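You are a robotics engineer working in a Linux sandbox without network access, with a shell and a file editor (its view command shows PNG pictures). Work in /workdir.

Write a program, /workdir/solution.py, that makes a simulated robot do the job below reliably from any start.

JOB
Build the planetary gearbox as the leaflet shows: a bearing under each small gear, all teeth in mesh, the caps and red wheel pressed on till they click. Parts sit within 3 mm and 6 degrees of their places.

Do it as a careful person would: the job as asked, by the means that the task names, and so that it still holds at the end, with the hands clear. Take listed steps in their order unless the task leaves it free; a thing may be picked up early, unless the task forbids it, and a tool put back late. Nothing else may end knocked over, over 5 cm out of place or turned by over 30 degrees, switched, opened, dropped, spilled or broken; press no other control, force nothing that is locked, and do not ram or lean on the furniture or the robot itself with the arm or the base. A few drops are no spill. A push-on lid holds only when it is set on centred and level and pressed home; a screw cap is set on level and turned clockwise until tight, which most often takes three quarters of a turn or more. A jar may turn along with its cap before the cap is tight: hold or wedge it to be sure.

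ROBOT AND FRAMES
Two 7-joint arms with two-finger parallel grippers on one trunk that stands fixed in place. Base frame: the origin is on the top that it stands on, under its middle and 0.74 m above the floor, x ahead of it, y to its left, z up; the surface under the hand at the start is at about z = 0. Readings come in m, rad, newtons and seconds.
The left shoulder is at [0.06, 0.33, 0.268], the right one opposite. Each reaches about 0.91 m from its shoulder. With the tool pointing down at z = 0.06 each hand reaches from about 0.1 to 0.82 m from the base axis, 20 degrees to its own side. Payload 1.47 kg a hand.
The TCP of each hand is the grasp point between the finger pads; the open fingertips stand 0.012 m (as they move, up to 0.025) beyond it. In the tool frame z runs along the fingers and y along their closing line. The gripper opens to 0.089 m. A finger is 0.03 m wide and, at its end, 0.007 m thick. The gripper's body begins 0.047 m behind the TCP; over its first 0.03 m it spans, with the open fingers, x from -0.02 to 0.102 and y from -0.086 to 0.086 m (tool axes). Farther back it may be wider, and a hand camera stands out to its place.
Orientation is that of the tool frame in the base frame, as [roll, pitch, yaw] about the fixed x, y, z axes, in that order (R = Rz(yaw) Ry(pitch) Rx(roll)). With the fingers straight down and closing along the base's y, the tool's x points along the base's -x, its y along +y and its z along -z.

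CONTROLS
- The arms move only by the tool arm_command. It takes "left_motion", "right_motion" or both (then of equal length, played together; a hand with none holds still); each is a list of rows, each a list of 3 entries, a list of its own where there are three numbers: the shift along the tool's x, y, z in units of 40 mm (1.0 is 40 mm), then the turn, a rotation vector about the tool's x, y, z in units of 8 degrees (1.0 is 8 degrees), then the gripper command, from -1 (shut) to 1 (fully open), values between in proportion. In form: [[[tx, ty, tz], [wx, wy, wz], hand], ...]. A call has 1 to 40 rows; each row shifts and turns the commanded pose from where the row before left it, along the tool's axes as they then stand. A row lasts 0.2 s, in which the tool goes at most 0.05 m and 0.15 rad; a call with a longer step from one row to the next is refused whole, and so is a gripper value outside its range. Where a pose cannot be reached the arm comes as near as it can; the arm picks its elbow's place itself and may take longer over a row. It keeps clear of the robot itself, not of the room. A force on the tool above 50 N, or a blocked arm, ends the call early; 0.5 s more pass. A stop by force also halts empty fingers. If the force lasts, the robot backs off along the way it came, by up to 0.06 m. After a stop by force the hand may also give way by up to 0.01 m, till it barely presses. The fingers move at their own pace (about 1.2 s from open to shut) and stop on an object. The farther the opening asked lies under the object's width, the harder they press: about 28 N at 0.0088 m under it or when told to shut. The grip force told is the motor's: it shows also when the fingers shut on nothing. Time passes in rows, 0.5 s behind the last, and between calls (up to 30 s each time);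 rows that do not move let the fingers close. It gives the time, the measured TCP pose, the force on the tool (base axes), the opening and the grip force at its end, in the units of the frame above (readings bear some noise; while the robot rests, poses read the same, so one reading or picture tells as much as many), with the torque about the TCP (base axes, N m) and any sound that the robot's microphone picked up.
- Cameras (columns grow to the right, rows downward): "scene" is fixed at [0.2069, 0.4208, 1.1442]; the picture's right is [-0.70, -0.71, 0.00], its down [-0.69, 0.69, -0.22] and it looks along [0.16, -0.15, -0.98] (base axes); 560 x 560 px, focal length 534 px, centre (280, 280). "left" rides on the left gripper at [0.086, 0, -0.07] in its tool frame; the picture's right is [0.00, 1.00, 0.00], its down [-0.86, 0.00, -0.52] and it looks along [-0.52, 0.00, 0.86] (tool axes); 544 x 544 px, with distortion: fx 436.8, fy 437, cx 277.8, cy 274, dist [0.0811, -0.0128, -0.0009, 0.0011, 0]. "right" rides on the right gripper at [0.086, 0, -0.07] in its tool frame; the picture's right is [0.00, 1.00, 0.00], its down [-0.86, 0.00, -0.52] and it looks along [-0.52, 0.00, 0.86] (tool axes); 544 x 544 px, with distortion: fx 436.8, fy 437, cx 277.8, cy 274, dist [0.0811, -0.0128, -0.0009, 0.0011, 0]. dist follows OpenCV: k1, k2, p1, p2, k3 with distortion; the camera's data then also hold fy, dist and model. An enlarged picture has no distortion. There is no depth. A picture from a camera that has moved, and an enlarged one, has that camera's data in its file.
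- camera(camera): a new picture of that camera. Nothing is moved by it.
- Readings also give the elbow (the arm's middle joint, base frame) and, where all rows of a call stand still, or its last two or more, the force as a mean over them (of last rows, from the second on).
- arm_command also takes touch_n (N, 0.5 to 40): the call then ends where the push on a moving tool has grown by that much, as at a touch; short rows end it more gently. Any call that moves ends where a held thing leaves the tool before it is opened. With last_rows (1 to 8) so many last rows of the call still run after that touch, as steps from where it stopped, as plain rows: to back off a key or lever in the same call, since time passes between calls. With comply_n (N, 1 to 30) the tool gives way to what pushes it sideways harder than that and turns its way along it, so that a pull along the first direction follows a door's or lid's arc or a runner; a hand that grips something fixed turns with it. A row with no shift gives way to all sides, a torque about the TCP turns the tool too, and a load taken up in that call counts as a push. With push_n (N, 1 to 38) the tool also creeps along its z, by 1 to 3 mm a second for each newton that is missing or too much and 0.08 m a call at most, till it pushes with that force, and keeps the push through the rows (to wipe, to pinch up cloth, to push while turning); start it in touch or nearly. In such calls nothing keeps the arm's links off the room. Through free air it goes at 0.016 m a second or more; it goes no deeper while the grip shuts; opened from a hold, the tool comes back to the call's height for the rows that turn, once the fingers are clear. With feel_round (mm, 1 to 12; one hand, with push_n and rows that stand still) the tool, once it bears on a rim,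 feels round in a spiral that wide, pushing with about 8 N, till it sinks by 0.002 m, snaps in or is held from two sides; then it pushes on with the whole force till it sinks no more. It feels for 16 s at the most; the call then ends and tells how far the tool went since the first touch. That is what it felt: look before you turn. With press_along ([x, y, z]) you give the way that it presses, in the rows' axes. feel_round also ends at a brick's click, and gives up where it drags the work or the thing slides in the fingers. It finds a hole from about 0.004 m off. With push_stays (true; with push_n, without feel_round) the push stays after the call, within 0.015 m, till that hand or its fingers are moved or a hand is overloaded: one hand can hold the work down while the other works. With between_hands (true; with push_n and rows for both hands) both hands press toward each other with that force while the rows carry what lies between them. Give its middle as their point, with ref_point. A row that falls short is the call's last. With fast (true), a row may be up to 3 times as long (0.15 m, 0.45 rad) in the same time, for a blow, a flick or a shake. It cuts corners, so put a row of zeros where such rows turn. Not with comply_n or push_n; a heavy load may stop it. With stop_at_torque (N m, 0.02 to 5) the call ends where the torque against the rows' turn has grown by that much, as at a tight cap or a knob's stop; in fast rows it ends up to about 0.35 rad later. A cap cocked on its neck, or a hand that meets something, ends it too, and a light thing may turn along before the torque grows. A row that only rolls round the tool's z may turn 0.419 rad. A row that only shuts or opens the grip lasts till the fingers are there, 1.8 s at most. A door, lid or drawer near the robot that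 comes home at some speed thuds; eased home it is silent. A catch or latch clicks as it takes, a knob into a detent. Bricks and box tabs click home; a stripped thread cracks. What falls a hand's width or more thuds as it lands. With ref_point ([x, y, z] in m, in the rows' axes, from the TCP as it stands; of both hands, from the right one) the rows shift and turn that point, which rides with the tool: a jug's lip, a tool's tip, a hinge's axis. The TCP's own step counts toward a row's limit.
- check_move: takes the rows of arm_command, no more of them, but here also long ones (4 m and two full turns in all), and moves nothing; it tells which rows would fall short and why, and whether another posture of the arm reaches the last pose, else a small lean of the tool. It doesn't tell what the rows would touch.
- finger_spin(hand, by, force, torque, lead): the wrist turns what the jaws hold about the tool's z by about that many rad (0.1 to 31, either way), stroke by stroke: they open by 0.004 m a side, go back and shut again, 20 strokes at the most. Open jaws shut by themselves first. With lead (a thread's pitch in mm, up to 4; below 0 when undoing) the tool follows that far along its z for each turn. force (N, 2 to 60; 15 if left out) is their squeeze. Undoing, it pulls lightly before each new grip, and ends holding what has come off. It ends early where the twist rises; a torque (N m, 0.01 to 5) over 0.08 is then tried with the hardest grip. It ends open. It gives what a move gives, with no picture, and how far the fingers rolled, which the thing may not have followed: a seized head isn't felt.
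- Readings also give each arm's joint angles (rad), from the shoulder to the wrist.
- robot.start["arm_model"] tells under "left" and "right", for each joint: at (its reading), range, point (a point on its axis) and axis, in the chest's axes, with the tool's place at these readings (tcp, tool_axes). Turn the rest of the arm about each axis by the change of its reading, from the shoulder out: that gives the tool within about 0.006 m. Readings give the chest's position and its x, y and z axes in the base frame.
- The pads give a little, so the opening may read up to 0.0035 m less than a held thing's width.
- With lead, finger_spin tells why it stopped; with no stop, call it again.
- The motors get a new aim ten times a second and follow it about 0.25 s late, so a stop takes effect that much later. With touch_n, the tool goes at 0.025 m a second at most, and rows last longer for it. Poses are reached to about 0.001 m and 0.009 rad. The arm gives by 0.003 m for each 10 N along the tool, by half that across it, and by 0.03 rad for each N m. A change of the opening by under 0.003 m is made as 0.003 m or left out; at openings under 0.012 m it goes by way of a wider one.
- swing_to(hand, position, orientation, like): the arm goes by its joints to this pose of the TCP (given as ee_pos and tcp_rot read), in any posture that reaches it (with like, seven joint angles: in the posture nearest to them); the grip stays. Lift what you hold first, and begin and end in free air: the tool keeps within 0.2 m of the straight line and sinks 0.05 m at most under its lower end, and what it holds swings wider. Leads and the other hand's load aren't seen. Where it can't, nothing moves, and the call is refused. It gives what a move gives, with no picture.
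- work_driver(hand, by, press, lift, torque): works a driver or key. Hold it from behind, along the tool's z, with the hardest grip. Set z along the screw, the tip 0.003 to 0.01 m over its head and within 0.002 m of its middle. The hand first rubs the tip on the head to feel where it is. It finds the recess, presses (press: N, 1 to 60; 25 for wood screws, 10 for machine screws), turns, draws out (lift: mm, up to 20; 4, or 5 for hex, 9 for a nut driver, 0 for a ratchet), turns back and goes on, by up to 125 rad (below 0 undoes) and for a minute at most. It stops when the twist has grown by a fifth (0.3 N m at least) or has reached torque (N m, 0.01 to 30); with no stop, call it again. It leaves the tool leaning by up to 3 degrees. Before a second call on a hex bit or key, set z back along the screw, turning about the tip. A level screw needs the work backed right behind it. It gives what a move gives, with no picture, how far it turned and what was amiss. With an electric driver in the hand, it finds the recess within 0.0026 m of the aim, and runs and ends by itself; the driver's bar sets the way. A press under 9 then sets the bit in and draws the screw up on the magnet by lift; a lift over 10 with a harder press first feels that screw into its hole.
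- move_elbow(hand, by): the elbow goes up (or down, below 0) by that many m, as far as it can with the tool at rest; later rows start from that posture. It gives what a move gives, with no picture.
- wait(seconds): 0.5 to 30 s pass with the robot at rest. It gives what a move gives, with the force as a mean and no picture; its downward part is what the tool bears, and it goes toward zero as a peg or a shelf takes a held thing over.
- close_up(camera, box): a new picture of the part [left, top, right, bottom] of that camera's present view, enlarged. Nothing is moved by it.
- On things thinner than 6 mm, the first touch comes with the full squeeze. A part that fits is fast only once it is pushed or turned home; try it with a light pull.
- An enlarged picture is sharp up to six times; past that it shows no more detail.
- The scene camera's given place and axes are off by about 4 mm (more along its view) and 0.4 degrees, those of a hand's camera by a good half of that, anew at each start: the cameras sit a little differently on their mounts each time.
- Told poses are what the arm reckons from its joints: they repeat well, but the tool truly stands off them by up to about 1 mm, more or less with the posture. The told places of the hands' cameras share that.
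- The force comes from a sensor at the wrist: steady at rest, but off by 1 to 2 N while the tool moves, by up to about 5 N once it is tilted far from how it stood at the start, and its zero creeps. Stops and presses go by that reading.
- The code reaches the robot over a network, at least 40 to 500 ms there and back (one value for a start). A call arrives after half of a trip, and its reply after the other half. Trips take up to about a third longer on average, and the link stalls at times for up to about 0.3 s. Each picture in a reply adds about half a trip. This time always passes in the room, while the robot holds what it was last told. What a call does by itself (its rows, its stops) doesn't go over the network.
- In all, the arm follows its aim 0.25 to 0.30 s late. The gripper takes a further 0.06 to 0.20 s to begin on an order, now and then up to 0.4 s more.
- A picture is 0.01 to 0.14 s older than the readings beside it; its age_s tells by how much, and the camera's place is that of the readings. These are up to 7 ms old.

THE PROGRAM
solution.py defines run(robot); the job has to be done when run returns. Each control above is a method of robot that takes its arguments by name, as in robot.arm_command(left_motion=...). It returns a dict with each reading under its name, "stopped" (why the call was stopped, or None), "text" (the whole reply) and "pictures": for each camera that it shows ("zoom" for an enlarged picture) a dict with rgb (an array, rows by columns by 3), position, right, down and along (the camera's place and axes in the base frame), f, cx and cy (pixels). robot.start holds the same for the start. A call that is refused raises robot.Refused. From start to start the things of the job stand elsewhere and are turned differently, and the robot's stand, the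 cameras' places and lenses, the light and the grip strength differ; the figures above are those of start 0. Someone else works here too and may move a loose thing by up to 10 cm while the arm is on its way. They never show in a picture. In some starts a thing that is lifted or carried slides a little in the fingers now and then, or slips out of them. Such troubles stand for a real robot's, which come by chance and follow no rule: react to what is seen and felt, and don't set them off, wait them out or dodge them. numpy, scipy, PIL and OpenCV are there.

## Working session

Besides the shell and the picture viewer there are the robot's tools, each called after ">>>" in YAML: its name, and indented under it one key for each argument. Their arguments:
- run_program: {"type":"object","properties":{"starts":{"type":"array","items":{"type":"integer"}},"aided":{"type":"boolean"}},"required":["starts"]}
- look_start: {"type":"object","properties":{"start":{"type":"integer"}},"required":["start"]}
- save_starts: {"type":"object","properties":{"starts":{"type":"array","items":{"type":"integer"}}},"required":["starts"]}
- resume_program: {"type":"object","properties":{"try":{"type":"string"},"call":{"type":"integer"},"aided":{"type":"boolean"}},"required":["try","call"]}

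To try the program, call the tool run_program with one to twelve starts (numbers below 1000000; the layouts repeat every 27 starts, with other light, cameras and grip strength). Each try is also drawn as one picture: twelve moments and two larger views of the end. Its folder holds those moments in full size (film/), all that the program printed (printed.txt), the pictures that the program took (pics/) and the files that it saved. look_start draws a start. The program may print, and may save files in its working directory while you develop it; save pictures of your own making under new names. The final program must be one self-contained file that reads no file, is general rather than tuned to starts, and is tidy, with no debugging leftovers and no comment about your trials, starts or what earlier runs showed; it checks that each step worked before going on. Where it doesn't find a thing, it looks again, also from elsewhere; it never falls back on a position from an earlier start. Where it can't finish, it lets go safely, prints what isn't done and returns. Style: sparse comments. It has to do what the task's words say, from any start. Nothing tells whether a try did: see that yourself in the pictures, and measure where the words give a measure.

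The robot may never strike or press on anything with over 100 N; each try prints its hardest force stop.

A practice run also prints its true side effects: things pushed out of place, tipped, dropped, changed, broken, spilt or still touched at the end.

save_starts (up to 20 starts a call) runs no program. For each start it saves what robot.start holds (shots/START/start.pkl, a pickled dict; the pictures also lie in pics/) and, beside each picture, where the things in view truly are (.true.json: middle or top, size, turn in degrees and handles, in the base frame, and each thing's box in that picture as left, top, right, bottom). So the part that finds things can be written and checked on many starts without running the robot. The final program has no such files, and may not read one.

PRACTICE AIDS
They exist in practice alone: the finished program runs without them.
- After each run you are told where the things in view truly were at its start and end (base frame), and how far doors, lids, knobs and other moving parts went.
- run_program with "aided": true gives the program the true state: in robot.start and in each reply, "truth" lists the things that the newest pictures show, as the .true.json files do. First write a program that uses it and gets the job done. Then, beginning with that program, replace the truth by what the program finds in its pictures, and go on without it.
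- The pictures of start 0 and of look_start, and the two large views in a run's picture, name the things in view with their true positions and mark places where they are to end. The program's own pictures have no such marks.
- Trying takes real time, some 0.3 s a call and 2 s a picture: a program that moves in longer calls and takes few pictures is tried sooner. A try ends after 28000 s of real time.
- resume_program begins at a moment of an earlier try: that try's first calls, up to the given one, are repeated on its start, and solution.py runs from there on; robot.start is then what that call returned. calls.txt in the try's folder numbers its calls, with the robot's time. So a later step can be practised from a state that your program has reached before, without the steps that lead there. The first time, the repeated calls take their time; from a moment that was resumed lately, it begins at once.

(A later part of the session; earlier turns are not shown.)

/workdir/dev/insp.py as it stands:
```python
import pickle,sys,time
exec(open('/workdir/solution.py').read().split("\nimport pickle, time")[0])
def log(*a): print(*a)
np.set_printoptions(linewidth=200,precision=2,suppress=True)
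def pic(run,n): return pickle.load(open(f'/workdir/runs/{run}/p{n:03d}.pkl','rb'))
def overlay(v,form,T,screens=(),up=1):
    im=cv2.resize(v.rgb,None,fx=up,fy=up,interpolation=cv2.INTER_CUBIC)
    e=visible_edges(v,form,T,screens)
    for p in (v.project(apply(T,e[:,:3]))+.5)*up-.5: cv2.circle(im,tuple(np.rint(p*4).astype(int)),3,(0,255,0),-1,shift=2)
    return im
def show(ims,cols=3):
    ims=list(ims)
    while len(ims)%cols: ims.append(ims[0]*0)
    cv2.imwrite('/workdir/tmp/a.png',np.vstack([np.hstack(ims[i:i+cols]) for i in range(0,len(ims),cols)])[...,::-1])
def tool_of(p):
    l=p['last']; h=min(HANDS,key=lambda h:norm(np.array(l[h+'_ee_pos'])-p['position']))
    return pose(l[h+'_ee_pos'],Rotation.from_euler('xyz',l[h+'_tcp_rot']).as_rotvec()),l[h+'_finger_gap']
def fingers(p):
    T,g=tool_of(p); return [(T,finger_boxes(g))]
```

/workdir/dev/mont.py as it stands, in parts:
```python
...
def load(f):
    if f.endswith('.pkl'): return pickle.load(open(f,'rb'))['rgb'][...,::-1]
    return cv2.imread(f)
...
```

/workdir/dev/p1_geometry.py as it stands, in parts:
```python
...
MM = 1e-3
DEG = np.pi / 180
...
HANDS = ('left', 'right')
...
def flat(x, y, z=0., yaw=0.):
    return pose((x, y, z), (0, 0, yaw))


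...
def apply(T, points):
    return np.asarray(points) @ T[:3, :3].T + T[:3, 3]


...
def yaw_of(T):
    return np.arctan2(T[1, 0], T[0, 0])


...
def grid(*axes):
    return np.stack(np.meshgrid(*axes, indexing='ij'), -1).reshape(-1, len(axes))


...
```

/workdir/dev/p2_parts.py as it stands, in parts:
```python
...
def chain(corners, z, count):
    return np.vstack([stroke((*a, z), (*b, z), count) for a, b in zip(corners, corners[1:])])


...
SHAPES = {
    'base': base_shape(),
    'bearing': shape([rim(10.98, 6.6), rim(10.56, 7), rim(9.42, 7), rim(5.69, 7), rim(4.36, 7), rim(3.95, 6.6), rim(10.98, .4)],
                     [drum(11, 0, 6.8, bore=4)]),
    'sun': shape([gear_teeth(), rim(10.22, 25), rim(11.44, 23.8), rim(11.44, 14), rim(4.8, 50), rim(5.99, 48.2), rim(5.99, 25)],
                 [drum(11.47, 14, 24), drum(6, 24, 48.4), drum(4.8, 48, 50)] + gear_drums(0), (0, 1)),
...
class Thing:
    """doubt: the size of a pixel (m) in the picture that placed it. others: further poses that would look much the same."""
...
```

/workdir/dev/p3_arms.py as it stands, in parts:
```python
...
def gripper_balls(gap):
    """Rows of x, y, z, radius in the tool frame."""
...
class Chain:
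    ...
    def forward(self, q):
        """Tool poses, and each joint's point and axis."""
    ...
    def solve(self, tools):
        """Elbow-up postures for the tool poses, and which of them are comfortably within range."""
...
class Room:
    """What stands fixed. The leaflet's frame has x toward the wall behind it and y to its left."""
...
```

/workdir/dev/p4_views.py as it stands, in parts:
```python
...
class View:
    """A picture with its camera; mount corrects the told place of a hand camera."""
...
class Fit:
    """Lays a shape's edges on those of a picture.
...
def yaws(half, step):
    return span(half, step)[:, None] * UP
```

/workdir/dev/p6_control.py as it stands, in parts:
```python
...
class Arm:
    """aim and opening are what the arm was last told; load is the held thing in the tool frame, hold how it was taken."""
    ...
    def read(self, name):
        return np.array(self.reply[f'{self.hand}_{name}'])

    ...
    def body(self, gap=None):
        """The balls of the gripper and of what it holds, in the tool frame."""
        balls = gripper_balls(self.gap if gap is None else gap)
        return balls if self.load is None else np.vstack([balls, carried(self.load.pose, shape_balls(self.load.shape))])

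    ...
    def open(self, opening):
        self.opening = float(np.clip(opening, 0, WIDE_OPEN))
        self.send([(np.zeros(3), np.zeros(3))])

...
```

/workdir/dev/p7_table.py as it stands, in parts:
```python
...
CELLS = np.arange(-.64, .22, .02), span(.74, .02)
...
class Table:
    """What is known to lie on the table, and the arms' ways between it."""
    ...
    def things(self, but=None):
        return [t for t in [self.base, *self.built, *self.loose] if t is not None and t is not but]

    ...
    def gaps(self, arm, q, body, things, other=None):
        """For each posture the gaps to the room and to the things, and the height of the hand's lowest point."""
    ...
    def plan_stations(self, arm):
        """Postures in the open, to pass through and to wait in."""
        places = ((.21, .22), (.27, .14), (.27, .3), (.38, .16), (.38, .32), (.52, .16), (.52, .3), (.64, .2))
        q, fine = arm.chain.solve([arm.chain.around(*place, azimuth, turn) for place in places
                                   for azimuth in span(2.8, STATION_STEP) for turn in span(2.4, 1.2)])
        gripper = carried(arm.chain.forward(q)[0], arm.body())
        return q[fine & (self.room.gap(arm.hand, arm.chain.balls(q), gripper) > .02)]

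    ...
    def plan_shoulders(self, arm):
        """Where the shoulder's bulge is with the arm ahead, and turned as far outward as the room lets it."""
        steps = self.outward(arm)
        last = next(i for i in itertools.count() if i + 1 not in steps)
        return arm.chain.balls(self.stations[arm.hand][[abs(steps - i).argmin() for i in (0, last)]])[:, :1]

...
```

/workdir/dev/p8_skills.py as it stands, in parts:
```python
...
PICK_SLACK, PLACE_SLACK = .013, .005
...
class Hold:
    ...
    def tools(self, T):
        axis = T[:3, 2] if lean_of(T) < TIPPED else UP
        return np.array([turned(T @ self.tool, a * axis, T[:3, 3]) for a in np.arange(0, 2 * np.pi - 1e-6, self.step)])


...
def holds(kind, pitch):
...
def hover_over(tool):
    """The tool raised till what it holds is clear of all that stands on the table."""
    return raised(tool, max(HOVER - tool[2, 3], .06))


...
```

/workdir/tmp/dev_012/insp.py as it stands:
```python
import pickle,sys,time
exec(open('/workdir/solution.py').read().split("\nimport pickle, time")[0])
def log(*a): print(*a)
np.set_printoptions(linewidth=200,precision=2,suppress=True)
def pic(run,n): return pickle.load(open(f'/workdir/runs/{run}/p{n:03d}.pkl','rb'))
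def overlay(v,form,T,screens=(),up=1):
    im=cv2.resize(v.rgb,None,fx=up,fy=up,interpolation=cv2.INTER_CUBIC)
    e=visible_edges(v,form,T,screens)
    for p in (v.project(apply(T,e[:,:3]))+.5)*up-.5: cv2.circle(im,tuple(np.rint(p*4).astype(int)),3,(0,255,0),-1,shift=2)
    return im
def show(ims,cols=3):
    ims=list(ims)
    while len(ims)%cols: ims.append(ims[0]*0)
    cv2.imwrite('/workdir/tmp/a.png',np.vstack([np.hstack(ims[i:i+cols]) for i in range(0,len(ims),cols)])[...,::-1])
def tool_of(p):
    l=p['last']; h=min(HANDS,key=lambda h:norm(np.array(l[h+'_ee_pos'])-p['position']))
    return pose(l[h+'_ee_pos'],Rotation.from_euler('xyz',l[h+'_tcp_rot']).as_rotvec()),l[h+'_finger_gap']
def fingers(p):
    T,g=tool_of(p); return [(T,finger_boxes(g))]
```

View /workdir/tmp/a.png

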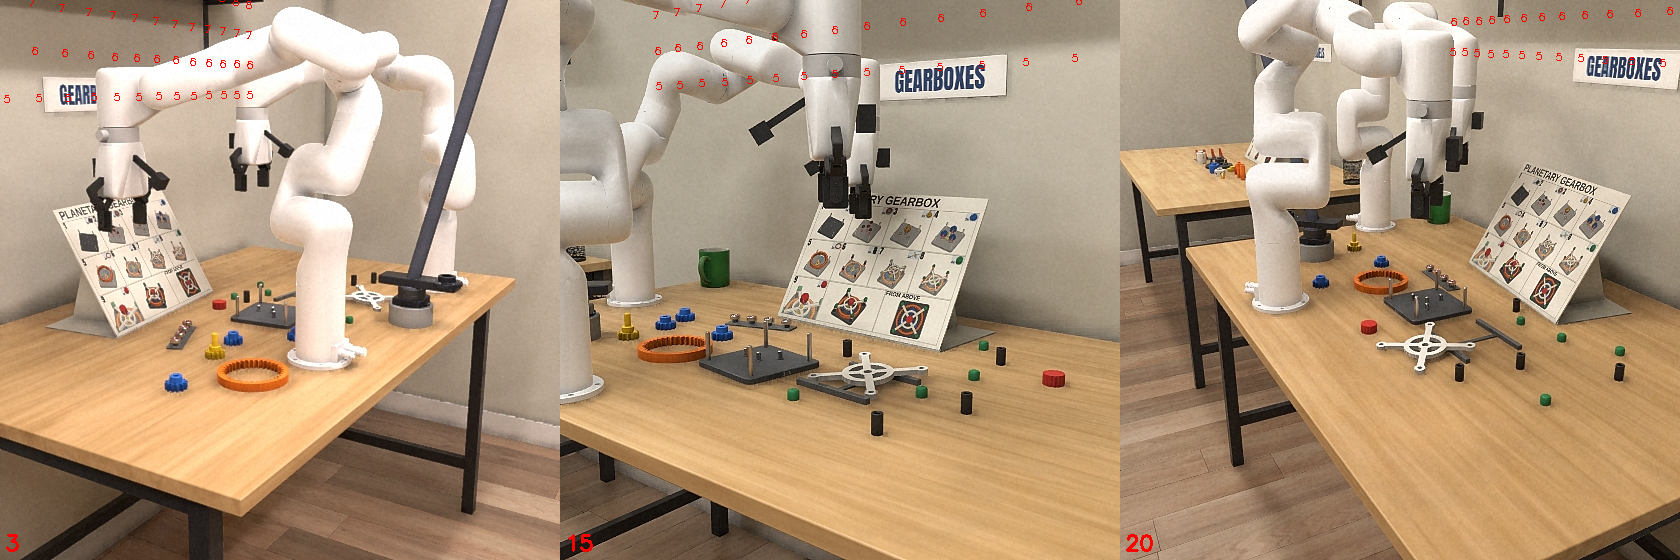

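```bash
cd /workdir; tail -22 runs/014_start59/log.txt | cut -c1-200; grep -c . runs/014_start59/log.txt; grep "base \[" runs/014_start59/log.txt | awk '{print $NF}' | tr '\n' ' '; echo; echo == 62; sed -n '/---- planet/,$p' runs/014_start62/log.txt | cut -c1-170 | grep -v "^.*----" | head -70
```

```text
[440 833s p124] plan right [496.82,-191.50,8.00] False pitch 0.00 lean 0.00
[446 842s p126] measured cap [496.39,-191.89,8.14] yaw -0.00 lean 0.09 n 1 q 0.93
[449 850s p126] closed 18.00 [0.00,-0.34,-0.34] [0.60,0.00,0.20]
[457 864s p127] base [0.53,1.25,-0.02] [-0.00,-0.08,13.27] z -0.05 q 0.86
[457 864s p127] in hand [-1.07,-0.56,1.79] [0.04,0.23,0.00] ray 2.05 q 0.87
[459 868s p128] in hand [-0.82,-0.54,1.52] [0.03,-0.42,0.00] ray 1.68 q 0.84
[460 870s p128] lowered 7.35 [0.89,-0.25,-7.34] [1.02,-0.17,0.01]
[461 874s p128]   again 0.65 [0.91,-0.17,-0.64] [1.45,-0.77,-0.79]
[464 877s p129] seated [-0.52,-0.02,0.27] [0.22,-0.11,-0.00] q 0.87
[468 886s p129] pressed [0.26,0.96,-0.42] snap
[469 887s p129] ---- cap 0
[469 887s p129] plan left [177.79,-301.88,8.00] True pitch 15.00 lean 0.00
[479 906s p131] measured cap [178.18,-303.76,7.71] yaw 0.00 lean 0.09 n 1 q 0.84
[482 914s p131] closed 17.60 [0.46,-0.30,-0.33] [-1.50,0.60,-0.60]
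[485 919s p132] in hand [0.20,0.36,1.02] [-0.19,0.92,0.05] ray 0.66 q 0.88
[487 925s p132] set down -0.95 drop 0.00
[490 929s p132] ---- cap 1
[490 929s p132] plan left [282.77,-170.89,8.00] False pitch 0.00 lean 0.00
[497 937s p134] measured cap [283.25,-172.06,8.40] yaw -60.00 lean 0.16 n 1 q 0.84
[500 943s p134] closed 17.60 [0.61,-0.51,-0.50] [-0.90,0.30,-0.10]
[504 950s p135] base [-0.01,-0.68,0.27] [-0.46,-0.66,2.29] z 0.22 q 0.57
[506 953s p136] end 1967
227
0.73 0.79 0.82 0.77 0.75 0.76 0.79 0.83 0.72 0.60 0.64 0.81 0.84 0.85 0.81 0.63 0.70 0.63 0.86 0.57 
== 62
[151 313s p48] plan left [647.39,240.97,12.40] False pitch 0.00 lean 0.00
[156 321s p50] measured planet [647.99,239.33,12.57] yaw 1.22 lean 0.08 n 1 q 0.91
[159 329s p50] closed 0.00 [0.14,-0.25,0.08] [0.20,0.20,0.20]
[160 331s p50] TROUBLE the planet is not between the fingers
[161 334s p50] plan left [647.99,239.33,12.57] False pitch 0.08 lean 0.08
[164 336s p51] TROUBLE the planet is no longer there
[164 336s p51] plan left [760.01,204.65,12.40] False pitch 0.00 lean 0.00
[168 340s p53] measured planet [760.83,202.65,12.60] yaw 8.50 lean 0.12 n 1 q 0.91
[171 348s p53] closed 21.30 [0.13,0.03,-0.05] [0.40,0.00,0.40]
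[174 353s p54] base [0.56,0.61,0.05] [-0.08,-0.09,-1.52] z 0.01 q 0.89
[174 353s p54] in hand [-1.43,0.02,1.33] [0.18,-0.80,-0.39] ray 1.94 q 0.81
[176 356s p55] in hand [-0.77,-0.06,0.78] [-0.03,-0.39,-0.19] ray 1.09 q 0.85
[177 362s p55] lowered -0.58 [-0.14,-0.09,0.58] [-0.19,-0.21,-0.90]
[180 366s p56] seated [0.66,0.03,0.16] [-0.05,-0.19,0.07] q 0.90
[181 366s p57] plan right [877.00,-266.49,12.40] True pitch 45.00 lean 0.00
[186 377s p59] measured planet [872.52,-262.86,12.84] yaw -17.77 lean 0.08 n 1 q 0.88
[186 377s p59] TROUBLE there is no room to take the planet
[186 377s p59] TROUBLE there is no way to bring the planet to its place
[192 394s p62] plan left [743.36,264.04,12.40] False pitch 0.00 lean 0.00
[196 400s p64] measured planet [742.90,263.90,12.59] yaw 1.96 lean 0.08 n 1 q 0.89
[199 408s p64] closed 22.80 [-0.26,-0.49,-0.14] [0.20,-0.20,0.30]
[202 414s p65] base [-0.12,-0.19,0.05] [-0.14,0.03,1.05] z 0.06 q 0.82
[202 414s p65] in hand [0.08,0.52,0.12] [0.01,-0.05,-0.64] ray 0.05 q 0.80
[204 418s p66] in hand [0.05,0.50,0.20] [0.00,0.05,-0.42] ray 0.13 q 0.85
[205 422s p66] lowered 4.81 [0.05,-0.31,-4.81] [0.27,-0.07,-0.20]
[206 425s p66]   again -0.19 [0.62,-0.08,0.19] [-1.49,-3.13,-6.70]
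[209 429s p67] seated [0.36,-0.13,-0.04] [-0.01,-0.04,0.29] q 0.85
[241 500s p78] plan right [873.26,-262.02,12.40] True pitch 38.00 lean 0.00
[245 509s p80] measured planet [872.54,-262.35,12.65] yaw -17.80 lean 0.11 n 1 q 0.95
[245 509s p80] TROUBLE there is no room to take the planet
[245 509s p80] TROUBLE there is no way to bring the planet to its place
[268 564s p89] plan right [873.44,-261.88,12.40] True pitch 38.00 lean 0.00
[272 572s p91] measured planet [872.40,-262.64,12.74] yaw 12.20 lean 0.13 n 1 q 0.94
[272 572s p91] TROUBLE there is no room to take the planet
[272 572s p91] TROUBLE there is no way to bring the planet to its place
[306 648s p101] plan right [872.79,-261.61,12.40] True pitch 38.00 lean 0.00
[310 657s p103] measured planet [872.49,-262.66,12.76] yaw 12.22 lean 0.14 n 1 q 0.94
[310 657s p103] TROUBLE there is no room to take the planet
[310 657s p103] TROUBLE there is no way to bring the planet to its place
[341 733s p113] plan right [873.49,-261.74,12.40] True pitch 38.00 lean 0.00
[345 742s p115] measured planet [872.76,-262.59,12.64] yaw -17.79 lean 0.12 n 1 q 0.94
[345 742s p115] TROUBLE there is no room to take the planet
[345 742s p115] TROUBLE there is no way to bring the planet to its place
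[374 811s p125] plan right [873.22,-261.94,12.40] True pitch 38.00 lean 0.00
[378 820s p127] measured planet [872.56,-262.67,12.68] yaw -17.78 lean 0.11 n 1 q 0.93
[378 820s p127] TROUBLE there is no room to take the planet
[378 820s p127] TROUBLE there is no way to bring the planet to its place
[407 891s p137] plan right [873.13,-261.78,12.40] True pitch 38.00 lean 0.00
[411 900s p139] measured planet [872.51,-262.52,12.58] yaw 12.21 lean 0.13 n 1 q 0.93
[411 900s p139] TROUBLE there is no room to take the planet
[411 900s p139] TROUBLE there is no way to bring the planet to its place
[440 968s p149] plan right [872.74,-261.72,12.40] True pitch 38.00 lean 0.00
[444 977s p151] measured planet [872.62,-262.55,12.70] yaw -17.80 lean 0.14 n 1 q 0.94
[444 977s p151] TROUBLE there is no room to take the planet
[444 977s p151] TROUBLE there is no way to bring the planet to its place
[473 1046s p161] plan right [872.62,-261.86,12.40] True pitch 38.00 lean 0.00
[477 1055s p163] measured planet [872.70,-262.72,12.95] yaw 12.20 lean 0.10 n 1 q 0.93
[477 1055s p163] TROUBLE there is no room to take the planet
[477 1055s p163] TROUBLE there is no way to bring the planet to its place
[506 1124s p173] plan right [873.01,-261.78,12.40] True pitch 38.00 lean 0.00
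[510 1133s p175] measured planet [872.73,-262.60,12.63] yaw 12.21 lean 0.13 n 1 q 0.94
[510 1133s p175] TROUBLE there is no room to take the planet
[510 1133s p175] TROUBLE there is no way to bring the planet to its place
[539 1199s p185] plan right [873.18,-261.99,12.40] True pitch 38.00 lean 0.00
[543 1208s p187] measured planet [872.75,-262.56,12.67] yaw 12.20 lean 0.13 n 1 q 0.94
[543 1208s p187] TROUBLE there is no room to take the planet
[543 1208s p187] TROUBLE there is no way to bring the planet to its place
[572 1275s p197] plan right [872.88,-261.74,12.40] True pitch 38.00 lean 0.00
[576 1284s p199] measured planet [872.54,-262.54,12.65] yaw -17.77 lean 0.15 n 1 q 0.94
[576 1284s p199] TROUBLE there is no room to take the planet
```

```bash
cd /workdir; export OMP_NUM_THREADS=1 OPENBLAS_NUM_THREADS=1; ls runs/014_start62/t*.pkl runs/014_start50/t*.pkl; cat > dev/state.py <<'E'
exec(open('/workdir/dev/insp.py').read())
import glob
class _R: pass
def state(run,n):
    s=pickle.load(open(f'/workdir/runs/{run}/t{n}.pkl','rb')); r=_R(); r.start=pickle.load(open(f'/workdir/runs/{run}/start.pkl','rb'))
    T=Table.__new__(Table); T.robot=r; T.arms=[Arm(r,h) for h in HANDS]
    T.room=Room(s['leaflet'],{a.hand:a.chain for a in T.arms}); T.cells=apply(s['leaflet'],grid(*CELLS,[0])); T.bare=s['bare']; T.barred=[]; T.dropped=s['dropped']; T.wood=s['wood']
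    b,T.built,T.loose=[[Thing(k,p) for k,p in xs] for xs in s['things']]; T.base=b[0]; T.random=np.random.default_rng(0)
    for a,(q,g,m,l) in zip(T.arms,s['arms']):
        a.mount=m; a.aim=a.chain.forward(q[None])[0][0]; a.reply=dict(a.reply); a.reply[a.hand+'_joint angles']=q
    T.stations={a.hand:T.plan_stations(a) for a in T.arms}; T.shoulders={a.hand:T.plan_shoulders(a) for a in T.arms}
    return T
def why(T,thing,pitches,step=5,slack=PICK_SLACK):
    for arm in T.arms:
        for p in pitches:
            hold=holds(thing.kind,p*DEG)[0]; hold.step=step*DEG; tools=hold.tools(thing.pose)
            q,f=arm.chain.solve(tools); q2,f2=arm.chain.solve([hover_over(t) for t in tools]); body=gripper_balls(hold.width+slack)
            r,t,_=T.gaps(arm,q,body,T.things(thing)); r2,t2,_=T.gaps(arm,q2,body,T.things(thing)); fl=T.gaps(arm,q,body[body[:,2]<-.02],[])[2]
            ok=np.flatnonzero(f)
            if len(ok):
                o=ok[np.argsort(-np.minimum(np.minimum(r,t+.005),np.minimum(r2,t2+.005))[ok]+1*~f2[ok])[:3]]
                print(arm.hand,p,len(ok),(f&f2).sum(),' | '.join(f'yaw {yaw_of(tools[i])/DEG:.0f} room {r[i]/MM:.0f},{r2[i]/MM:.0f} th {t[i]/MM:.0f},{t2[i]/MM:.0f} fl {fl[i]/MM:.0f} {f2[i]}' for i in o))
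E
cat > tmp/i5.py <<'E'
exec(open('/workdir/dev/state.py').read())
leaf=pickle.load(open('/workdir/dev/leaf.pkl','rb'))
T=state('014_start62',186); print(T.room.leaflet[:3,3],yaw_of(T.room.leaflet),leaf[8])
why(T,Thing('planet',flat(.8725,-.2626,0,.21)),(30,38,45,50,55,60,65,-45,-38),2.5)
T=state('014_start50',461); print([(t.kind,t.middle/MM) for t in T.loose])
why(T,Thing('cap',flat(.08,.015,0,0)),(15,30,38,45,50,55,60,65,-45,-38,-30),2.5)
E
python tmp/i5.py; sed -n '/---- cap/,$p' runs/014_start50/log.txt | cut -c1-170 | tail -62 | head -24
```

```text
runs/014_start50/t461.pkl
runs/014_start50/t463.pkl
runs/014_start50/t465.pkl
runs/014_start50/t467.pkl
runs/014_start50/t469.pkl
runs/014_start50/t471.pkl
runs/014_start50/t473.pkl
runs/014_start50/t475.pkl
runs/014_start50/t477.pkl
runs/014_start50/t479.pkl
runs/014_start50/t481.pkl
runs/014_start62/t160.pkl
runs/014_start62/t164.pkl
runs/014_start62/t186.pkl
runs/014_start62/t245.pkl
runs/014_start62/t272.pkl
runs/014_start62/t310.pkl
runs/014_start62/t77.pkl
[ 0.55 -0.21  0.  ] -1.4660765716752366 (np.float64(0.5440360444924798), np.float64(-0.21479838153865674), np.float64(-1.4660765716752369))
right 30 26 26 yaw -25 room -5,19 th 1000,1000 fl 53 True | yaw -23 room -7,18 th 1000,1000 fl 53 True | yaw -20 room -8,16 th 1000,1000 fl 53 True
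right 38 28 28 yaw -38 room 1,22 th 1000,1000 fl 51 True | yaw -35 room -2,20 th 1000,1000 fl 51 True | yaw -33 room -6,18 th 1000,1000 fl 51 True
right 45 24 24 yaw -43 room -0,20 th 1000,1000 fl 48 True | yaw -40 room -3,20 th 1000,1000 fl 48 True | yaw -38 room -5,18 th 1000,1000 fl 48 True
right 50 26 26 yaw -45 room -0,17 th 1000,1000 fl 46 True | yaw -43 room -4,17 th 1000,1000 fl 46 True | yaw -40 room -7,17 th 1000,1000 fl 46 True
right 55 27 27 yaw -45 room -3,14 th 1000,1000 fl 40 True | yaw -43 room -7,14 th 1000,1000 fl 40 True | yaw -40 room -11,14 th 1000,1000 fl 40 True
right 60 31 30 yaw -48 room -2,13 th 1000,1000 fl 30 True | yaw -45 room -6,11 th 1000,1000 fl 30 True | yaw -43 room -10,11 th 1000,1000 fl 30 True
right 65 37 32 yaw -48 room -4,11 th 1000,1000 fl 20 True | yaw -45 room -8,9 th 1000,1000 fl 20 True | yaw -43 room -13,8 th 1000,1000 fl 20 True
right -45 24 24 yaw 137 room -0,20 th 1000,1000 fl 15 True | yaw 140 room -3,20 th 1000,1000 fl 15 True | yaw 142 room -5,18 th 1000,1000 fl 15 True
right -38 28 28 yaw 142 room 1,22 th 1000,1000 fl 31 True | yaw 145 room -2,20 th 1000,1000 fl 31 True | yaw 147 room -6,18 th 1000,1000 fl 31 True
[('wheel', array([ -58.06, -122.74,    9.  ]))]
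left 15 84 84 yaw -148 room -15,-6 th 1000,1000 fl 41 True | yaw -150 room -16,-6 th 1000,1000 fl 41 True | yaw -145 room -16,-6 th 1000,1000 fl 41 True
left 30 91 91 yaw -148 room 6,-5 th 1000,1000 fl 40 True | yaw -150 room 6,-5 th 1000,1000 fl 40 True | yaw -145 room 6,-6 th 1000,1000 fl 40 True
left 38 97 89 yaw -148 room 9,-4 th 1000,1000 fl 37 True | yaw -150 room 10,-5 th 1000,1000 fl 37 True | yaw -138 room 7,-5 th 1000,1000 fl 37 True
left 45 85 85 yaw -145 room 10,-4 th 1000,1000 fl 35 True | yaw -142 room 10,-4 th 1000,1000 fl 35 True | yaw -148 room 11,-4 th 1000,1000 fl 35 True
left 50 69 69 yaw -145 room 12,-2 th 1000,1000 fl 32 True | yaw -150 room 13,-2 th 1000,1000 fl 32 True | yaw -152 room 14,-2 th 1000,1000 fl 32 True
left 55 42 42 yaw -155 room 17,-3 th 1000,1000 fl 27 True | yaw -158 room 18,-3 th 1000,1000 fl 27 True | yaw -160 room 18,-4 th 1000,1000 fl 27 True
left 60 18 18 yaw 172 room 17,-7 th 1000,1000 fl 17 True | yaw 175 room 18,-7 th 1000,1000 fl 17 True | yaw 170 room 17,-7 th 1000,1000 fl 17 True
left -45 138 126 yaw 30 room 12,-4 th 1000,1000 fl 2 True | yaw 27 room 12,-4 th 1000,1000 fl 2 True | yaw 25 room 13,-4 th 1000,1000 fl 2 True
left -38 137 124 yaw 32 room 9,-4 th 1000,1000 fl 18 True | yaw 30 room 10,-5 th 1000,1000 fl 18 True | yaw 25 room 11,-5 th 1000,1000 fl 18 True
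left -30 121 121 yaw 32 room 6,-5 th 1000,1000 fl 35 True | yaw 30 room 6,-5 th 1000,1000 fl 35 True | yaw 35 room 6,-6 th 1000,1000 fl 35 True
right 15 87 87 yaw -148 room -15,-6 th 1000,1000 fl 41 True | yaw -150 room -16,-6 th 1000,1000 fl 41 True | yaw -145 room -16,-6 th 1000,1000 fl 41 True
right 30 92 92 yaw -148 room 6,-5 th 1000,1000 fl 40 True | yaw -150 room 6,-5 th 1000,1000 fl 40 True | yaw -145 room 6,-6 th 1000,1000 fl 40 True
right 38 101 92 yaw -148 room 9,-4 th 1000,1000 fl 37 True | yaw -150 room 10,-5 th 1000,1000 fl 37 True | yaw -158 room 12,-5 th 1000,1000 fl 37 True
right 45 91 91 yaw -150 room 12,-4 th 1000,1000 fl 35 True | yaw -152 room 12,-4 th 1000,1000 fl 35 True | yaw -155 room 13,-4 th 1000,1000 fl 35 True
right 50 78 78 yaw -152 room 14,-2 th 1000,1000 fl 32 True | yaw -148 room 13,-2 th 1000,1000 fl 32 True | yaw -145 room 12,-2 th 1000,1000 fl 32 True
right 55 60 60 yaw -148 room 14,-1 th 1000,1000 fl 27 True | yaw -150 room 15,-1 th 1000,1000 fl 27 True | yaw -145 room 14,-1 th 1000,1000 fl 27 True
right 60 45 45 yaw -148 room 16,-0 th 1000,1000 fl 17 True | yaw -150 room 17,-1 th 63,1000 fl 17 True | yaw -152 room 18,-1 th 63,1000 fl 17 True
right 65 32 32 yaw -150 room 19,-0 th 47,1000 fl 6 True | yaw -152 room 20,-1 th 47,1000 fl 6 True | yaw -155 room 21,-2 th 48,1000 fl 6 True
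right -45 138 128 yaw 32 room 11,-4 th 1000,1000 fl 2 True | yaw 38 room 10,-4 th 1000,1000 fl 2 True | yaw 35 room 10,-4 th 1000,1000 fl 2 True
right -38 138 124 yaw 32 room 9,-4 th 1000,1000 fl 18 True | yaw 30 room 10,-5 th 1000,1000 fl 18 True | yaw 40 room 7,-5 th 1000,1000 fl 18 True
right -30 120 120 yaw 32 room 6,-5 th 1000,1000 fl 35 True | yaw 30 room 6,-5 th 1000,1000 fl 35 True | yaw 35 room 6,-6 th 1000,1000 fl 35 True
[431 834s p117] closed 17.90 [-0.08,-0.03,0.60] [-0.40,0.30,-0.40]
[435 840s p118] in hand [-0.44,0.52,1.90] [-0.22,-0.25,0.06] ray 1.74 q 0.93
[437 846s p118] set down -1.05 drop 0.00
[440 850s p118] ---- cap 1
[440 850s p118] plan right [176.73,151.51,8.00] False pitch 0.00 lean 0.00
[444 853s p120] measured cap [177.01,151.18,8.02] yaw 0.00 lean 0.02 n 1 q 0.98
[447 860s p120] closed 17.60 [-0.51,0.62,-0.42] [-0.30,0.40,-0.40]
[450 864s p121] base [-0.42,-0.60,-0.00] [-0.08,0.06,-0.41] z -0.05 q 0.85
[450 864s p121] in hand [-0.49,0.09,1.65] [-0.37,-0.38,0.00] ray 1.52 q 0.86
[452 867s p122] in hand [0.02,-0.06,1.15] [0.11,-0.20,0.00] ray 0.81 q 0.83
[453 872s p122] lowered -0.23 [1.14,-0.05,0.24] [1.14,-0.28,-0.80]
[456 875s p123] seated [0.25,0.82,0.46] [-0.18,0.08,0.00] q 0.96
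[460 884s p123] pressed [-0.05,0.87,-0.22] snap
[461 886s p123] ---- cap 0
[461 886s p123] TROUBLE there is no way to bring the cap to its place
[461 886s p123] ---- cap 1
[463 898s p124] TROUBLE there is no way to bring the cap to its place
[463 898s p124] ---- cap 2
[465 910s p125] TROUBLE there is no way to bring the cap to its place
[465 910s p125] ---- cap 3
[467 921s p126] TROUBLE there is no way to bring the cap to its place
[467 921s p126] ---- cap 4
[469 932s p127] TROUBLE there is no way to bring the cap to its place
[469 932s p127] ---- cap 5
```

```bash
cd /workdir; export OMP_NUM_THREADS=1 OPENBLAS_NUM_THREADS=1; for d in runs/014*; do echo $d $(grep "base \[" $d/log.txt | awk '{print $NF}' | tr '\n' ' '); done; cat > tmp/i6.py <<'E'
exec(open('/workdir/dev/insp.py').read())
ims=[]
for n in (135,):
    p=pic('014_start59',n); v=View(p); T=flat(.159,.1055,0,-98*DEG)
    T,q=Fit(v,SHAPES['base'],T,(.005,.005,.003,.001,.001,.03),fingers(p)).solve((.005,.005,0),yaws(.03,.01),MM,4)
    ims+= [cv2.resize(v.rgb,None,fx=1.5,fy=1.5),overlay(v,SHAPES['base'],T,fingers(p),1.5)]
show(ims,2)
E
python tmp/i6.py
```

```text
runs/014_start28 0.88 0.89 0.87 0.89 0.90 0.91 0.90 0.86 0.86 0.88 0.84 0.84 0.88 0.86 0.82 0.81 0.81 0.88 0.90 0.91
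runs/014_start35 0.83 0.80 0.84 0.85 0.84 0.91 0.84 0.84 0.82 0.84 0.84 0.77 0.81 0.78 0.88 0.87 0.87 0.86 0.90 0.86
runs/014_start42 0.82 0.82 0.82 0.85 0.86 0.86 0.83 0.91 0.90 0.86 0.83 0.88 0.80 0.82 0.87 0.90 0.91 0.82 0.89
runs/014_start50 0.81 0.84 0.81 0.85 0.83 0.89 0.83 0.89 0.79 0.89 0.83 0.80 0.85 0.81 0.86 0.86 0.85
runs/014_start54 0.77 0.70 0.79 0.82 0.82 0.79 0.80 0.83 0.80 0.74 0.74 0.80 0.84 0.76 0.78 0.79 0.71 0.75 0.74 0.75 0.75 0.83
runs/014_start55 0.83 0.84 0.87 0.82 0.87 0.88 0.87 0.80 0.80 0.85 0.85 0.85 0.85 0.83 0.80 0.81 0.78 0.80 0.86 0.87 0.86 0.87
runs/014_start56 0.87 0.82 0.88 0.81 0.82 0.87 0.84 0.86 0.86 0.91 0.84 0.85 0.78 0.80 0.75 0.84 0.85 0.73 0.85
runs/014_start59 0.73 0.79 0.82 0.77 0.75 0.76 0.79 0.83 0.72 0.60 0.64 0.81 0.84 0.85 0.81 0.63 0.70 0.63 0.86 0.57
runs/014_start60 0.87 0.88 0.90 0.82 0.89 0.90 0.89 0.82 0.84 0.76 0.80 0.89 0.89 0.84 0.89 0.78 0.89 0.92 0.87
runs/014_start62 0.81 0.81 0.83 0.81 0.84 0.85 0.89 0.82
runs/014_start65 0.85 0.81 0.89 0.84 0.83 0.82 0.83 0.89 0.89 0.90 0.86 0.91 0.81 0.88 0.87 0.87 0.82 0.89 0.80 0.89 0.84 0.87
runs/014_start66 0.79 0.73 0.79 0.80 0.81 0.82 0.79 0.73 0.76 0.76 0.84 0.81 0.75 0.77 0.78 0.81 0.78 0.81 0.76
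```

View /workdir/tmp/a.png

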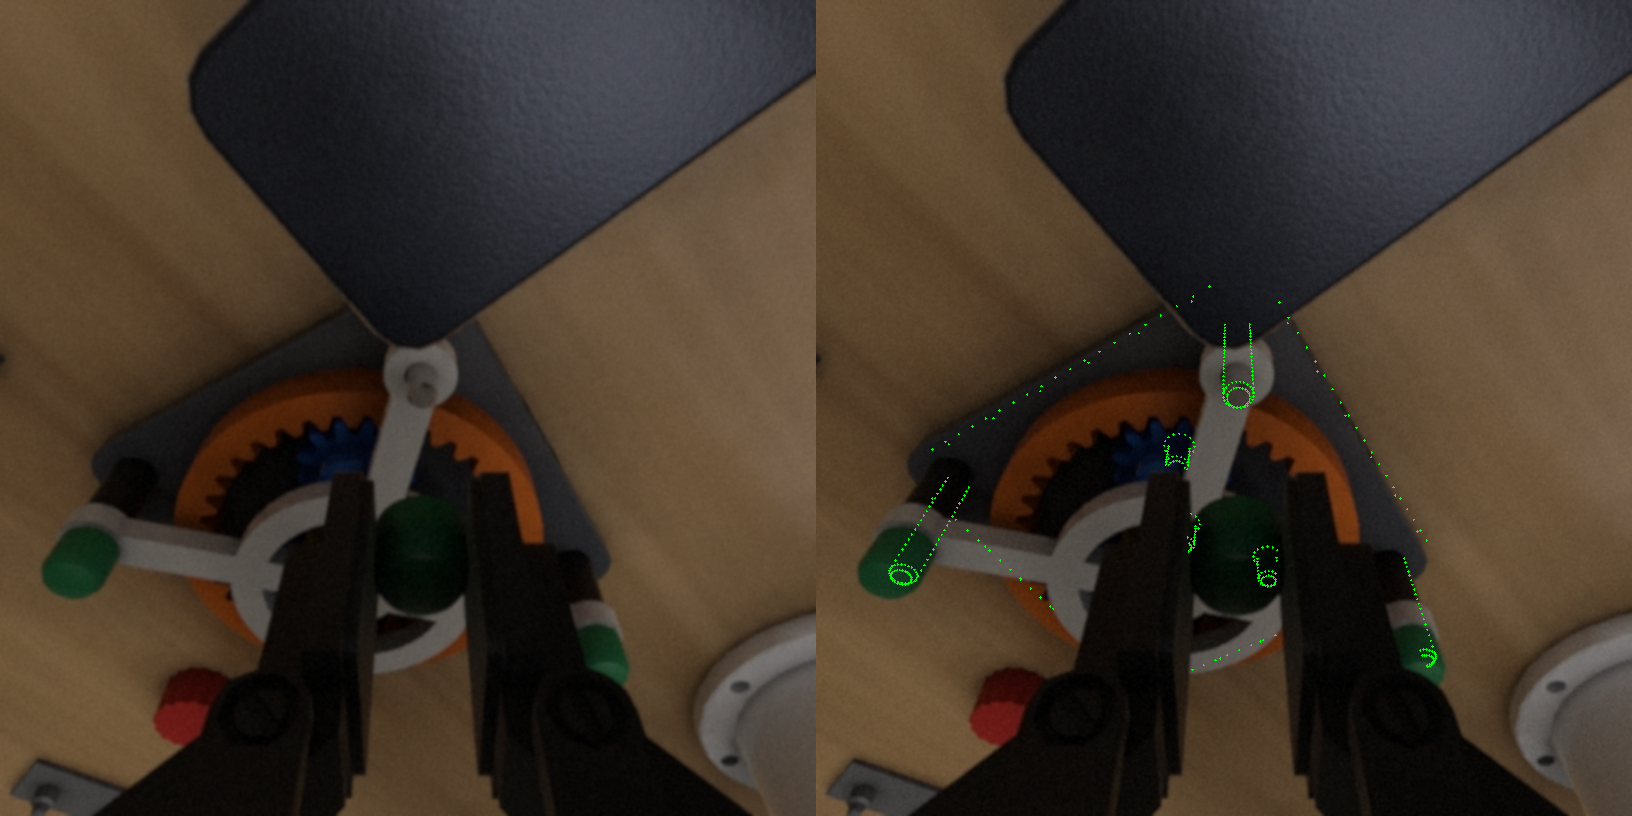

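```bash
cd /workdir; for s in 54 65 35 28 62; do echo == $s; grep "calibrated" runs/014_start$s/log.txt | cut -c1-150; grep -B5 -A7 "does not go in" runs/014_start$s/log.txt | grep -v -- "----\|^--" | cut -c1-120; done
```

```text
== 54
[20 49s p10] calibrated left base 4 [0.43,-1.27,1.39,-0.87,-1.17,-0.85,-0.07,-0.07,0.01,0.11,0.94,0.15] rms 0.26
[31 69s p14] calibrated right base 4 [-1.02,1.39,3.18,1.93,0.03,0.21,2.35,0.88,0.00,-0.13,-1.20,-0.29] rms 0.45
[452 836s p122] in hand [-1.17,0.84,1.54] [0.02,-0.06,-0.00] ray 1.92 q 0.83
[454 839s p123] in hand [-0.86,0.82,1.25] [0.08,-0.18,0.00] ray 1.49 q 0.80
[455 841s p123] lowered 8.42 [-0.57,0.42,-8.42] [0.16,-0.24,0.20]
[456 843s p123]   again 7.32 [0.48,0.61,-7.32] [0.18,-0.14,-0.10]
[457 845s p123]   again 6.82 [0.72,0.26,-6.81] [0.67,-0.24,0.00]
[457 845s p123] TROUBLE the cap does not go in
[460 848s p124] base [0.11,-0.16,0.04] [-0.08,-0.12,2.68] z 0.27 q 0.74
[460 848s p124] in hand [-1.13,0.82,1.49] [0.07,-1.18,0.00] ray 1.85 q 0.81
[462 850s p125] in hand [-0.83,0.81,1.21] [0.24,-0.43,0.00] ray 1.45 q 0.83
[463 853s p125] lowered 7.94 [-0.49,-0.10,-7.95] [-0.10,0.02,0.30]
[464 855s p125]   again 6.64 [0.50,0.29,-6.64] [2.14,-0.56,-0.58]
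[465 856s p125]   again 6.24 [0.40,0.31,-6.24] [0.12,0.08,0.00]
[465 856s p125] TROUBLE the cap does not go in
[468 860s p126] base [-0.68,-0.72,0.05] [-0.09,-0.50,9.40] z 0.32 q 0.75
[468 860s p126] in hand [-1.14,0.89,1.44] [0.02,0.33,-0.00] ray 1.83 q 0.84
[470 862s p127] in hand [-0.85,0.81,1.19] [0.31,0.75,-0.00] ray 1.44 q 0.83
[471 865s p127] lowered 8.25 [-0.21,0.21,-8.25] [0.22,0.06,0.10]
[472 867s p127]   again 7.85 [0.39,0.60,-7.86] [0.20,-0.04,0.10]
[472 867s p127] TROUBLE the cap does not go in
[475 872s p128] in hand [-0.78,0.83,1.03] [-0.16,0.61,0.00] ray 1.28 q 0.79
[477 878s p128] set down -0.75 drop 0.00
[480 883s p128] plan left [516.41,170.21,8.00] False pitch 0.00 lean 0.00
[484 885s p130] measured cap [516.28,171.06,8.20] yaw 33.04 lean 0.10 n 1 q 0.92
[487 892s p130] closed 17.90 [0.09,-0.77,-0.20] [-0.10,-0.10,-0.50]
[490 896s p131] base [0.34,-0.01,-0.02] [0.13,0.11,-0.82] z 0.30 q 0.75
== 65
[39 86s p14] calibrated left base 4 [0.72,-0.62,-0.16,-0.40,-1.39,-1.01,-0.43,0.38,0.00,2.69,-1.48,-0.45] rms 0.27
[52 112s p19] calibrated right base 3 [-1.15,0.40,2.13,0.35,-0.94,-0.29,-1.23,-1.36,0.00,0.94,0.35,-0.77] rms 0.35
[111 215s p36] closed 21.60 [0.04,-0.04,-0.19] [-0.10,-0.30,0.60]
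[114 220s p37] base [0.05,-0.15,0.06] [-0.38,-0.58,0.51] z -0.05 q 0.84
[114 220s p37] in hand [-0.33,0.14,2.90] [-0.05,0.18,0.00] ray 2.38 q 0.91
[116 223s p38] in hand [0.04,0.11,2.41] [-0.04,-0.24,-0.00] ray 1.77 q 0.93
[117 225s p38] lowered 14.31 [-0.25,-0.38,-14.31] [-0.16,-0.15,-0.80]
[117 225s p38] TROUBLE the bearing does not go in
[120 229s p39] base [0.00,0.10,0.03] [0.02,0.04,-0.11] z -0.02 q 0.83
[120 229s p39] in hand [-0.31,0.12,2.79] [-0.16,0.77,-0.00] ray 2.29 q 0.91
[122 232s p40] in hand [0.07,0.08,2.31] [-0.18,0.41,-0.00] ray 1.67 q 0.94
[123 235s p40] lowered 12.82 [0.51,0.10,-12.83] [-0.11,-0.28,-0.30]
[123 235s p40] TROUBLE the bearing does not go in
[126 238s p41] base [-0.18,0.14,0.10] [0.04,0.20,1.88] z 0.08 q 0.82
[126 238s p41] in hand [-0.30,0.10,2.75] [-0.35,1.39,0.00] ray 2.25 q 0.89
[128 242s p42] in hand [0.13,0.06,2.25] [-0.17,1.23,-0.00] ray 1.59 q 0.93
[129 244s p42] lowered 14.29 [-0.15,0.22,-14.29] [-0.21,-0.25,-0.79]
[129 244s p42] TROUBLE the bearing does not go in
[132 249s p43] in hand [-0.37,0.08,2.70] [-0.10,1.20,-0.00] ray 2.25 q 0.94
[134 255s p43] set down -0.35 drop 0.00
[137 260s p43] plan left [278.31,515.90,3.40] False pitch 0.00 lean 0.00
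[141 262s p45] measured bearing [278.82,515.77,3.63] yaw 39.78 lean 0.12 n 1 q 0.98
[144 268s p45] closed 21.30 [-0.16,0.20,-0.09] [-0.10,0.10,0.60]
[147 273s p46] base [0.10,-0.06,0.05] [0.06,-0.14,0.34] z 0.13 q 0.83
== 35
[40 105s p13] calibrated left base 4 [-4.34,-0.33,4.57,1.38,0.31,1.27,4.32,1.02,0.02,-1.72,-2.47,-0.30] rms 0.55
[49 122s p17] calibrated right base 4 [2.00,0.68,0.13,-0.75,-1.51,-1.31,-1.62,-0.75,-0.00,0.48,-1.13,0.26] rms 0.88
[359 712s p107] in hand [-1.17,0.29,1.56] [-0.13,-0.23,0.00] ray 1.94 q 0.90
[361 715s p108] in hand [-1.06,0.26,1.47] [0.02,-0.19,0.00] ray 1.80 q 0.87
[362 718s p108] lowered 8.91 [0.35,0.63,-8.91] [0.33,0.31,-0.20]
[363 720s p108]   again 7.81 [0.97,0.30,-7.81] [0.05,0.41,-0.40]
[364 722s p108]   again 7.81 [0.75,0.27,-7.81] [0.47,0.68,-0.50]
[364 722s p108] TROUBLE the cap does not go in
[367 725s p109] base [-0.07,-0.03,0.04] [-0.08,0.07,0.02] z -0.00 q 0.87
[367 725s p109] in hand [-1.20,0.28,1.58] [-0.08,0.33,0.00] ray 1.98 q 0.91
[369 728s p110] in hand [-1.06,0.25,1.44] [-0.04,-0.18,-0.00] ray 1.78 q 0.88
[370 731s p110] lowered 7.00 [1.31,0.58,-6.99] [0.46,0.36,0.30]
[371 734s p110]   again -0.00 [1.17,-0.01,0.01] [2.11,2.74,-4.70]
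[374 738s p111] seated [0.84,0.22,0.51] [0.39,0.01,-0.00] q 0.93
== 28
[48 111s p19] calibrated right base 4 [-0.57,-0.01,-3.46,-0.09,0.44,0.36,-1.07,-1.63,-0.01,0.45,0.27,-2.26] rms 0.43
[59 134s p23] calibrated left base 4 [-0.96,-1.41,-2.95,-0.13,0.55,0.57,2.72,0.22,0.00,0.24,-0.28,-0.91] rms 0.44
[399 776s p113] closed 18.00 [0.18,0.38,-0.35] [-0.20,-0.20,0.10]
[402 780s p114] base [0.81,-0.47,-0.25] [-0.09,-0.10,0.34] z -0.06 q 0.81
[402 780s p114] in hand [-0.50,-0.45,1.69] [0.06,-0.49,-0.00] ray 1.56 q 0.91
[404 783s p115] in hand [-0.35,-0.47,1.56] [-0.06,-0.10,-0.00] ray 1.37 q 0.92
[405 786s p115] lowered 9.42 [0.12,-0.06,-9.42] [0.20,-0.10,-0.20]
[405 786s p115] TROUBLE the cap does not go in
[408 789s p116] base [-0.43,-0.00,-0.10] [-0.16,-0.32,0.82] z -0.16 q 0.81
[408 789s p116] in hand [-0.57,-0.43,1.77] [-0.02,-0.27,-0.00] ray 1.68 q 0.91
[410 792s p117] in hand [-0.32,-0.46,1.53] [-0.04,-0.08,-0.00] ray 1.33 q 0.91
[411 794s p117] lowered 8.31 [0.49,0.30,-8.31] [0.45,-0.41,-0.20]
[412 798s p117]   again 0.81 [0.79,0.41,-0.81] [0.15,-0.52,-1.20]
[415 802s p118] seated [0.03,-0.51,0.45] [0.21,0.06,0.00] q 0.91
== 62
[38 104s p13] calibrated left base 4 [-1.26,-0.55,-2.06,-2.20,-0.81,-0.17,1.21,-1.37,-0.00,-0.66,-0.11,-0.02] rms 0.28
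[47 122s p17] calibrated right base 4 [-1.72,-2.95,1.40,4.42,1.76,1.45,3.05,-0.89,0.03,-0.14,1.13,-0.19] rms 0.45
[73 169s p25] base [0.43,-0.42,-0.22] [-0.05,0.10,-0.75] z -0.26 q 0.81
[73 169s p25] in hand [-0.16,-0.29,-0.03] [-0.04,-0.31,0.00] ray 0.09 q 0.85
[75 172s p26] in hand [0.51,-0.32,-0.76] [0.08,0.12,0.00] ray -0.91 q 0.91
[76 176s p26] lowered 10.60 [0.58,-0.43,-10.60] [0.02,-0.22,-0.20]
[77 178s p26]   again 10.70 [0.71,-0.37,-10.70] [-0.03,-0.09,-0.10]
[77 178s p26] TROUBLE the bearing does not go in
[80 182s p27] base [-0.32,0.43,0.25] [0.06,-0.00,0.39] z -0.01 q 0.83
[80 182s p27] in hand [0.17,-0.28,-0.54] [0.31,-3.12,0.00] ray -0.51 q 0.85
[82 186s p28] in hand [0.42,-0.34,-0.83] [0.45,-3.46,0.01] ray -0.90 q 0.90
[83 191s p28] lowered -0.68 [0.08,-0.21,0.69] [-0.17,-0.02,-0.81]
[86 195s p29] seated [0.24,0.19,-0.07] [-0.02,0.23,-0.00] q 0.86
```

```bash
cd /workdir; python tmp/an.py 014 | cut -c1-230; tail -qn1 runs/014*/log.txt
```

```text
again          bea -0.43 -0.02 10.70 | pla -0.40 -0.02 5.58 | cov 0.04 18.68 18.93 | cap -0.52 0.75 7.85 | sun -0.30 -0.10 4.53
base q         bea 0.70 0.82 0.90 | sun 0.75 0.84 0.90 | pla 0.72 0.85 0.91 | rin 0.60 0.81 0.91 | spa 0.74 0.84 0.91 | cov 0.63 0.81 0.86 | cap 0.57 0.84 0.92 | whe 0.76 0.87 0.91
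base tilt      bea 0.04 0.17 0.69 | sun 0.05 0.19 0.48 | pla 0.05 0.31 1.32 | rin 0.25 0.49 1.45 | spa 0.05 0.34 1.18 | cov 0.05 0.48 1.22 | cap 0.08 0.44 1.63 | whe 0.05 0.27 1.18
base xy        bea 0.05 0.41 1.97 | sun 0.19 0.29 1.08 | pla 0.16 0.44 2.42 | rin 0.12 0.43 2.55 | spa 0.05 0.42 1.95 | cov 0.14 0.43 2.56 | cap 0.08 0.51 2.71 | whe 0.13 0.86 3.04
base z         bea -0.26 -0.05 0.26 | sun -0.32 -0.04 0.29 | pla -0.44 -0.01 0.21 | rin -0.41 -0.07 0.24 | spa -0.44 -0.01 0.33 | cov -0.40 -0.10 0.03 | cap -0.72 -0.03 0.32 | whe -0.00 0.09 0.22
hand q         bea 0.77 0.90 0.94 | sun 0.62 0.81 0.88 | pla 0.64 0.83 0.91 | rin 0.73 0.90 0.94 | spa 0.65 0.87 0.94 | cov 0.62 0.92 0.97 | cap 0.65 0.87 0.94 | whe 0.83 0.93 0.96
hand yaw       sun 0.03 0.14 0.79 | pla 0.00 0.22 8.51 | rin 0.02 0.13 0.53
lowered        bea -0.68 -0.01 14.31 | sun -0.41 0.15 5.43 | pla -0.86 0.07 11.80 | rin -0.54 0.03 0.47 | spa -1.53 0.03 0.50 | cov -0.60 -0.27 18.79 | cap -0.71 0.27 9.42 | whe 0.83 1.42 1.69
meas q         bea 0.87 0.94 1.01 | sun 0.80 0.93 0.97 | pla 0.84 0.93 0.98 | rin 0.94 1.00 1.02 | spa 0.85 0.97 1.02 | cov 0.97 0.99 0.99 | cap 0.83 0.95 1.00 | whe 0.94 0.99 1.01
ray            bea -0.91 0.29 2.38 | sun -0.34 0.46 1.12 | pla -0.95 0.98 2.34 | rin -0.59 -0.23 0.30 | spa -1.72 0.28 0.90 | cov -0.55 0.13 1.10 | cap -2.17 1.45 2.63 | whe -0.64 0.26 0.97
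seated q       bea 0.79 0.89 0.95 | sun 0.80 0.88 0.93 | pla 0.81 0.90 0.94 | rin 0.91 0.97 0.98 | spa 0.75 0.87 0.97 | cov 0.92 0.96 0.98 | cap 0.70 0.91 0.96 | whe 0.82 0.93 0.96
seated xy      bea 0.10 0.36 0.83 | sun 0.23 0.54 1.08 | pla 0.16 0.51 1.16 | rin 0.14 0.60 1.31 | spa 0.09 0.54 0.98 | cov 0.14 0.47 0.88 | cap 0.05 0.50 1.06 | whe 0.06 0.43 0.94
seated yaw     sun 0.02 0.08 2.48 | pla 0.01 0.16 2.96 | rin 0.03 0.13 0.23
seated z       bea -0.66 -0.01 0.45 | sun -0.12 0.14 0.79 | pla -0.37 0.10 0.41 | rin -0.31 0.05 0.18 | spa -0.52 0.13 0.76 | cov -0.64 -0.35 0.05 | cap -0.46 0.26 0.84 | whe 1.20 1.30 1.46
[490 939s p133] end 1915
[474 932s p131] end 1920
[425 793s p122] end 1731
[507 1146s p146] end 2227
[526 963s p138] end 2025
[567 1130s p145] end 2259
[530 1023s p131] end 2086
[506 953s p136] end 1967
[589 1098s p155] end 2112
[609 1363s p211] end 1942
[486 932s p133] end 2040
[459 863s p123] end 1884
```

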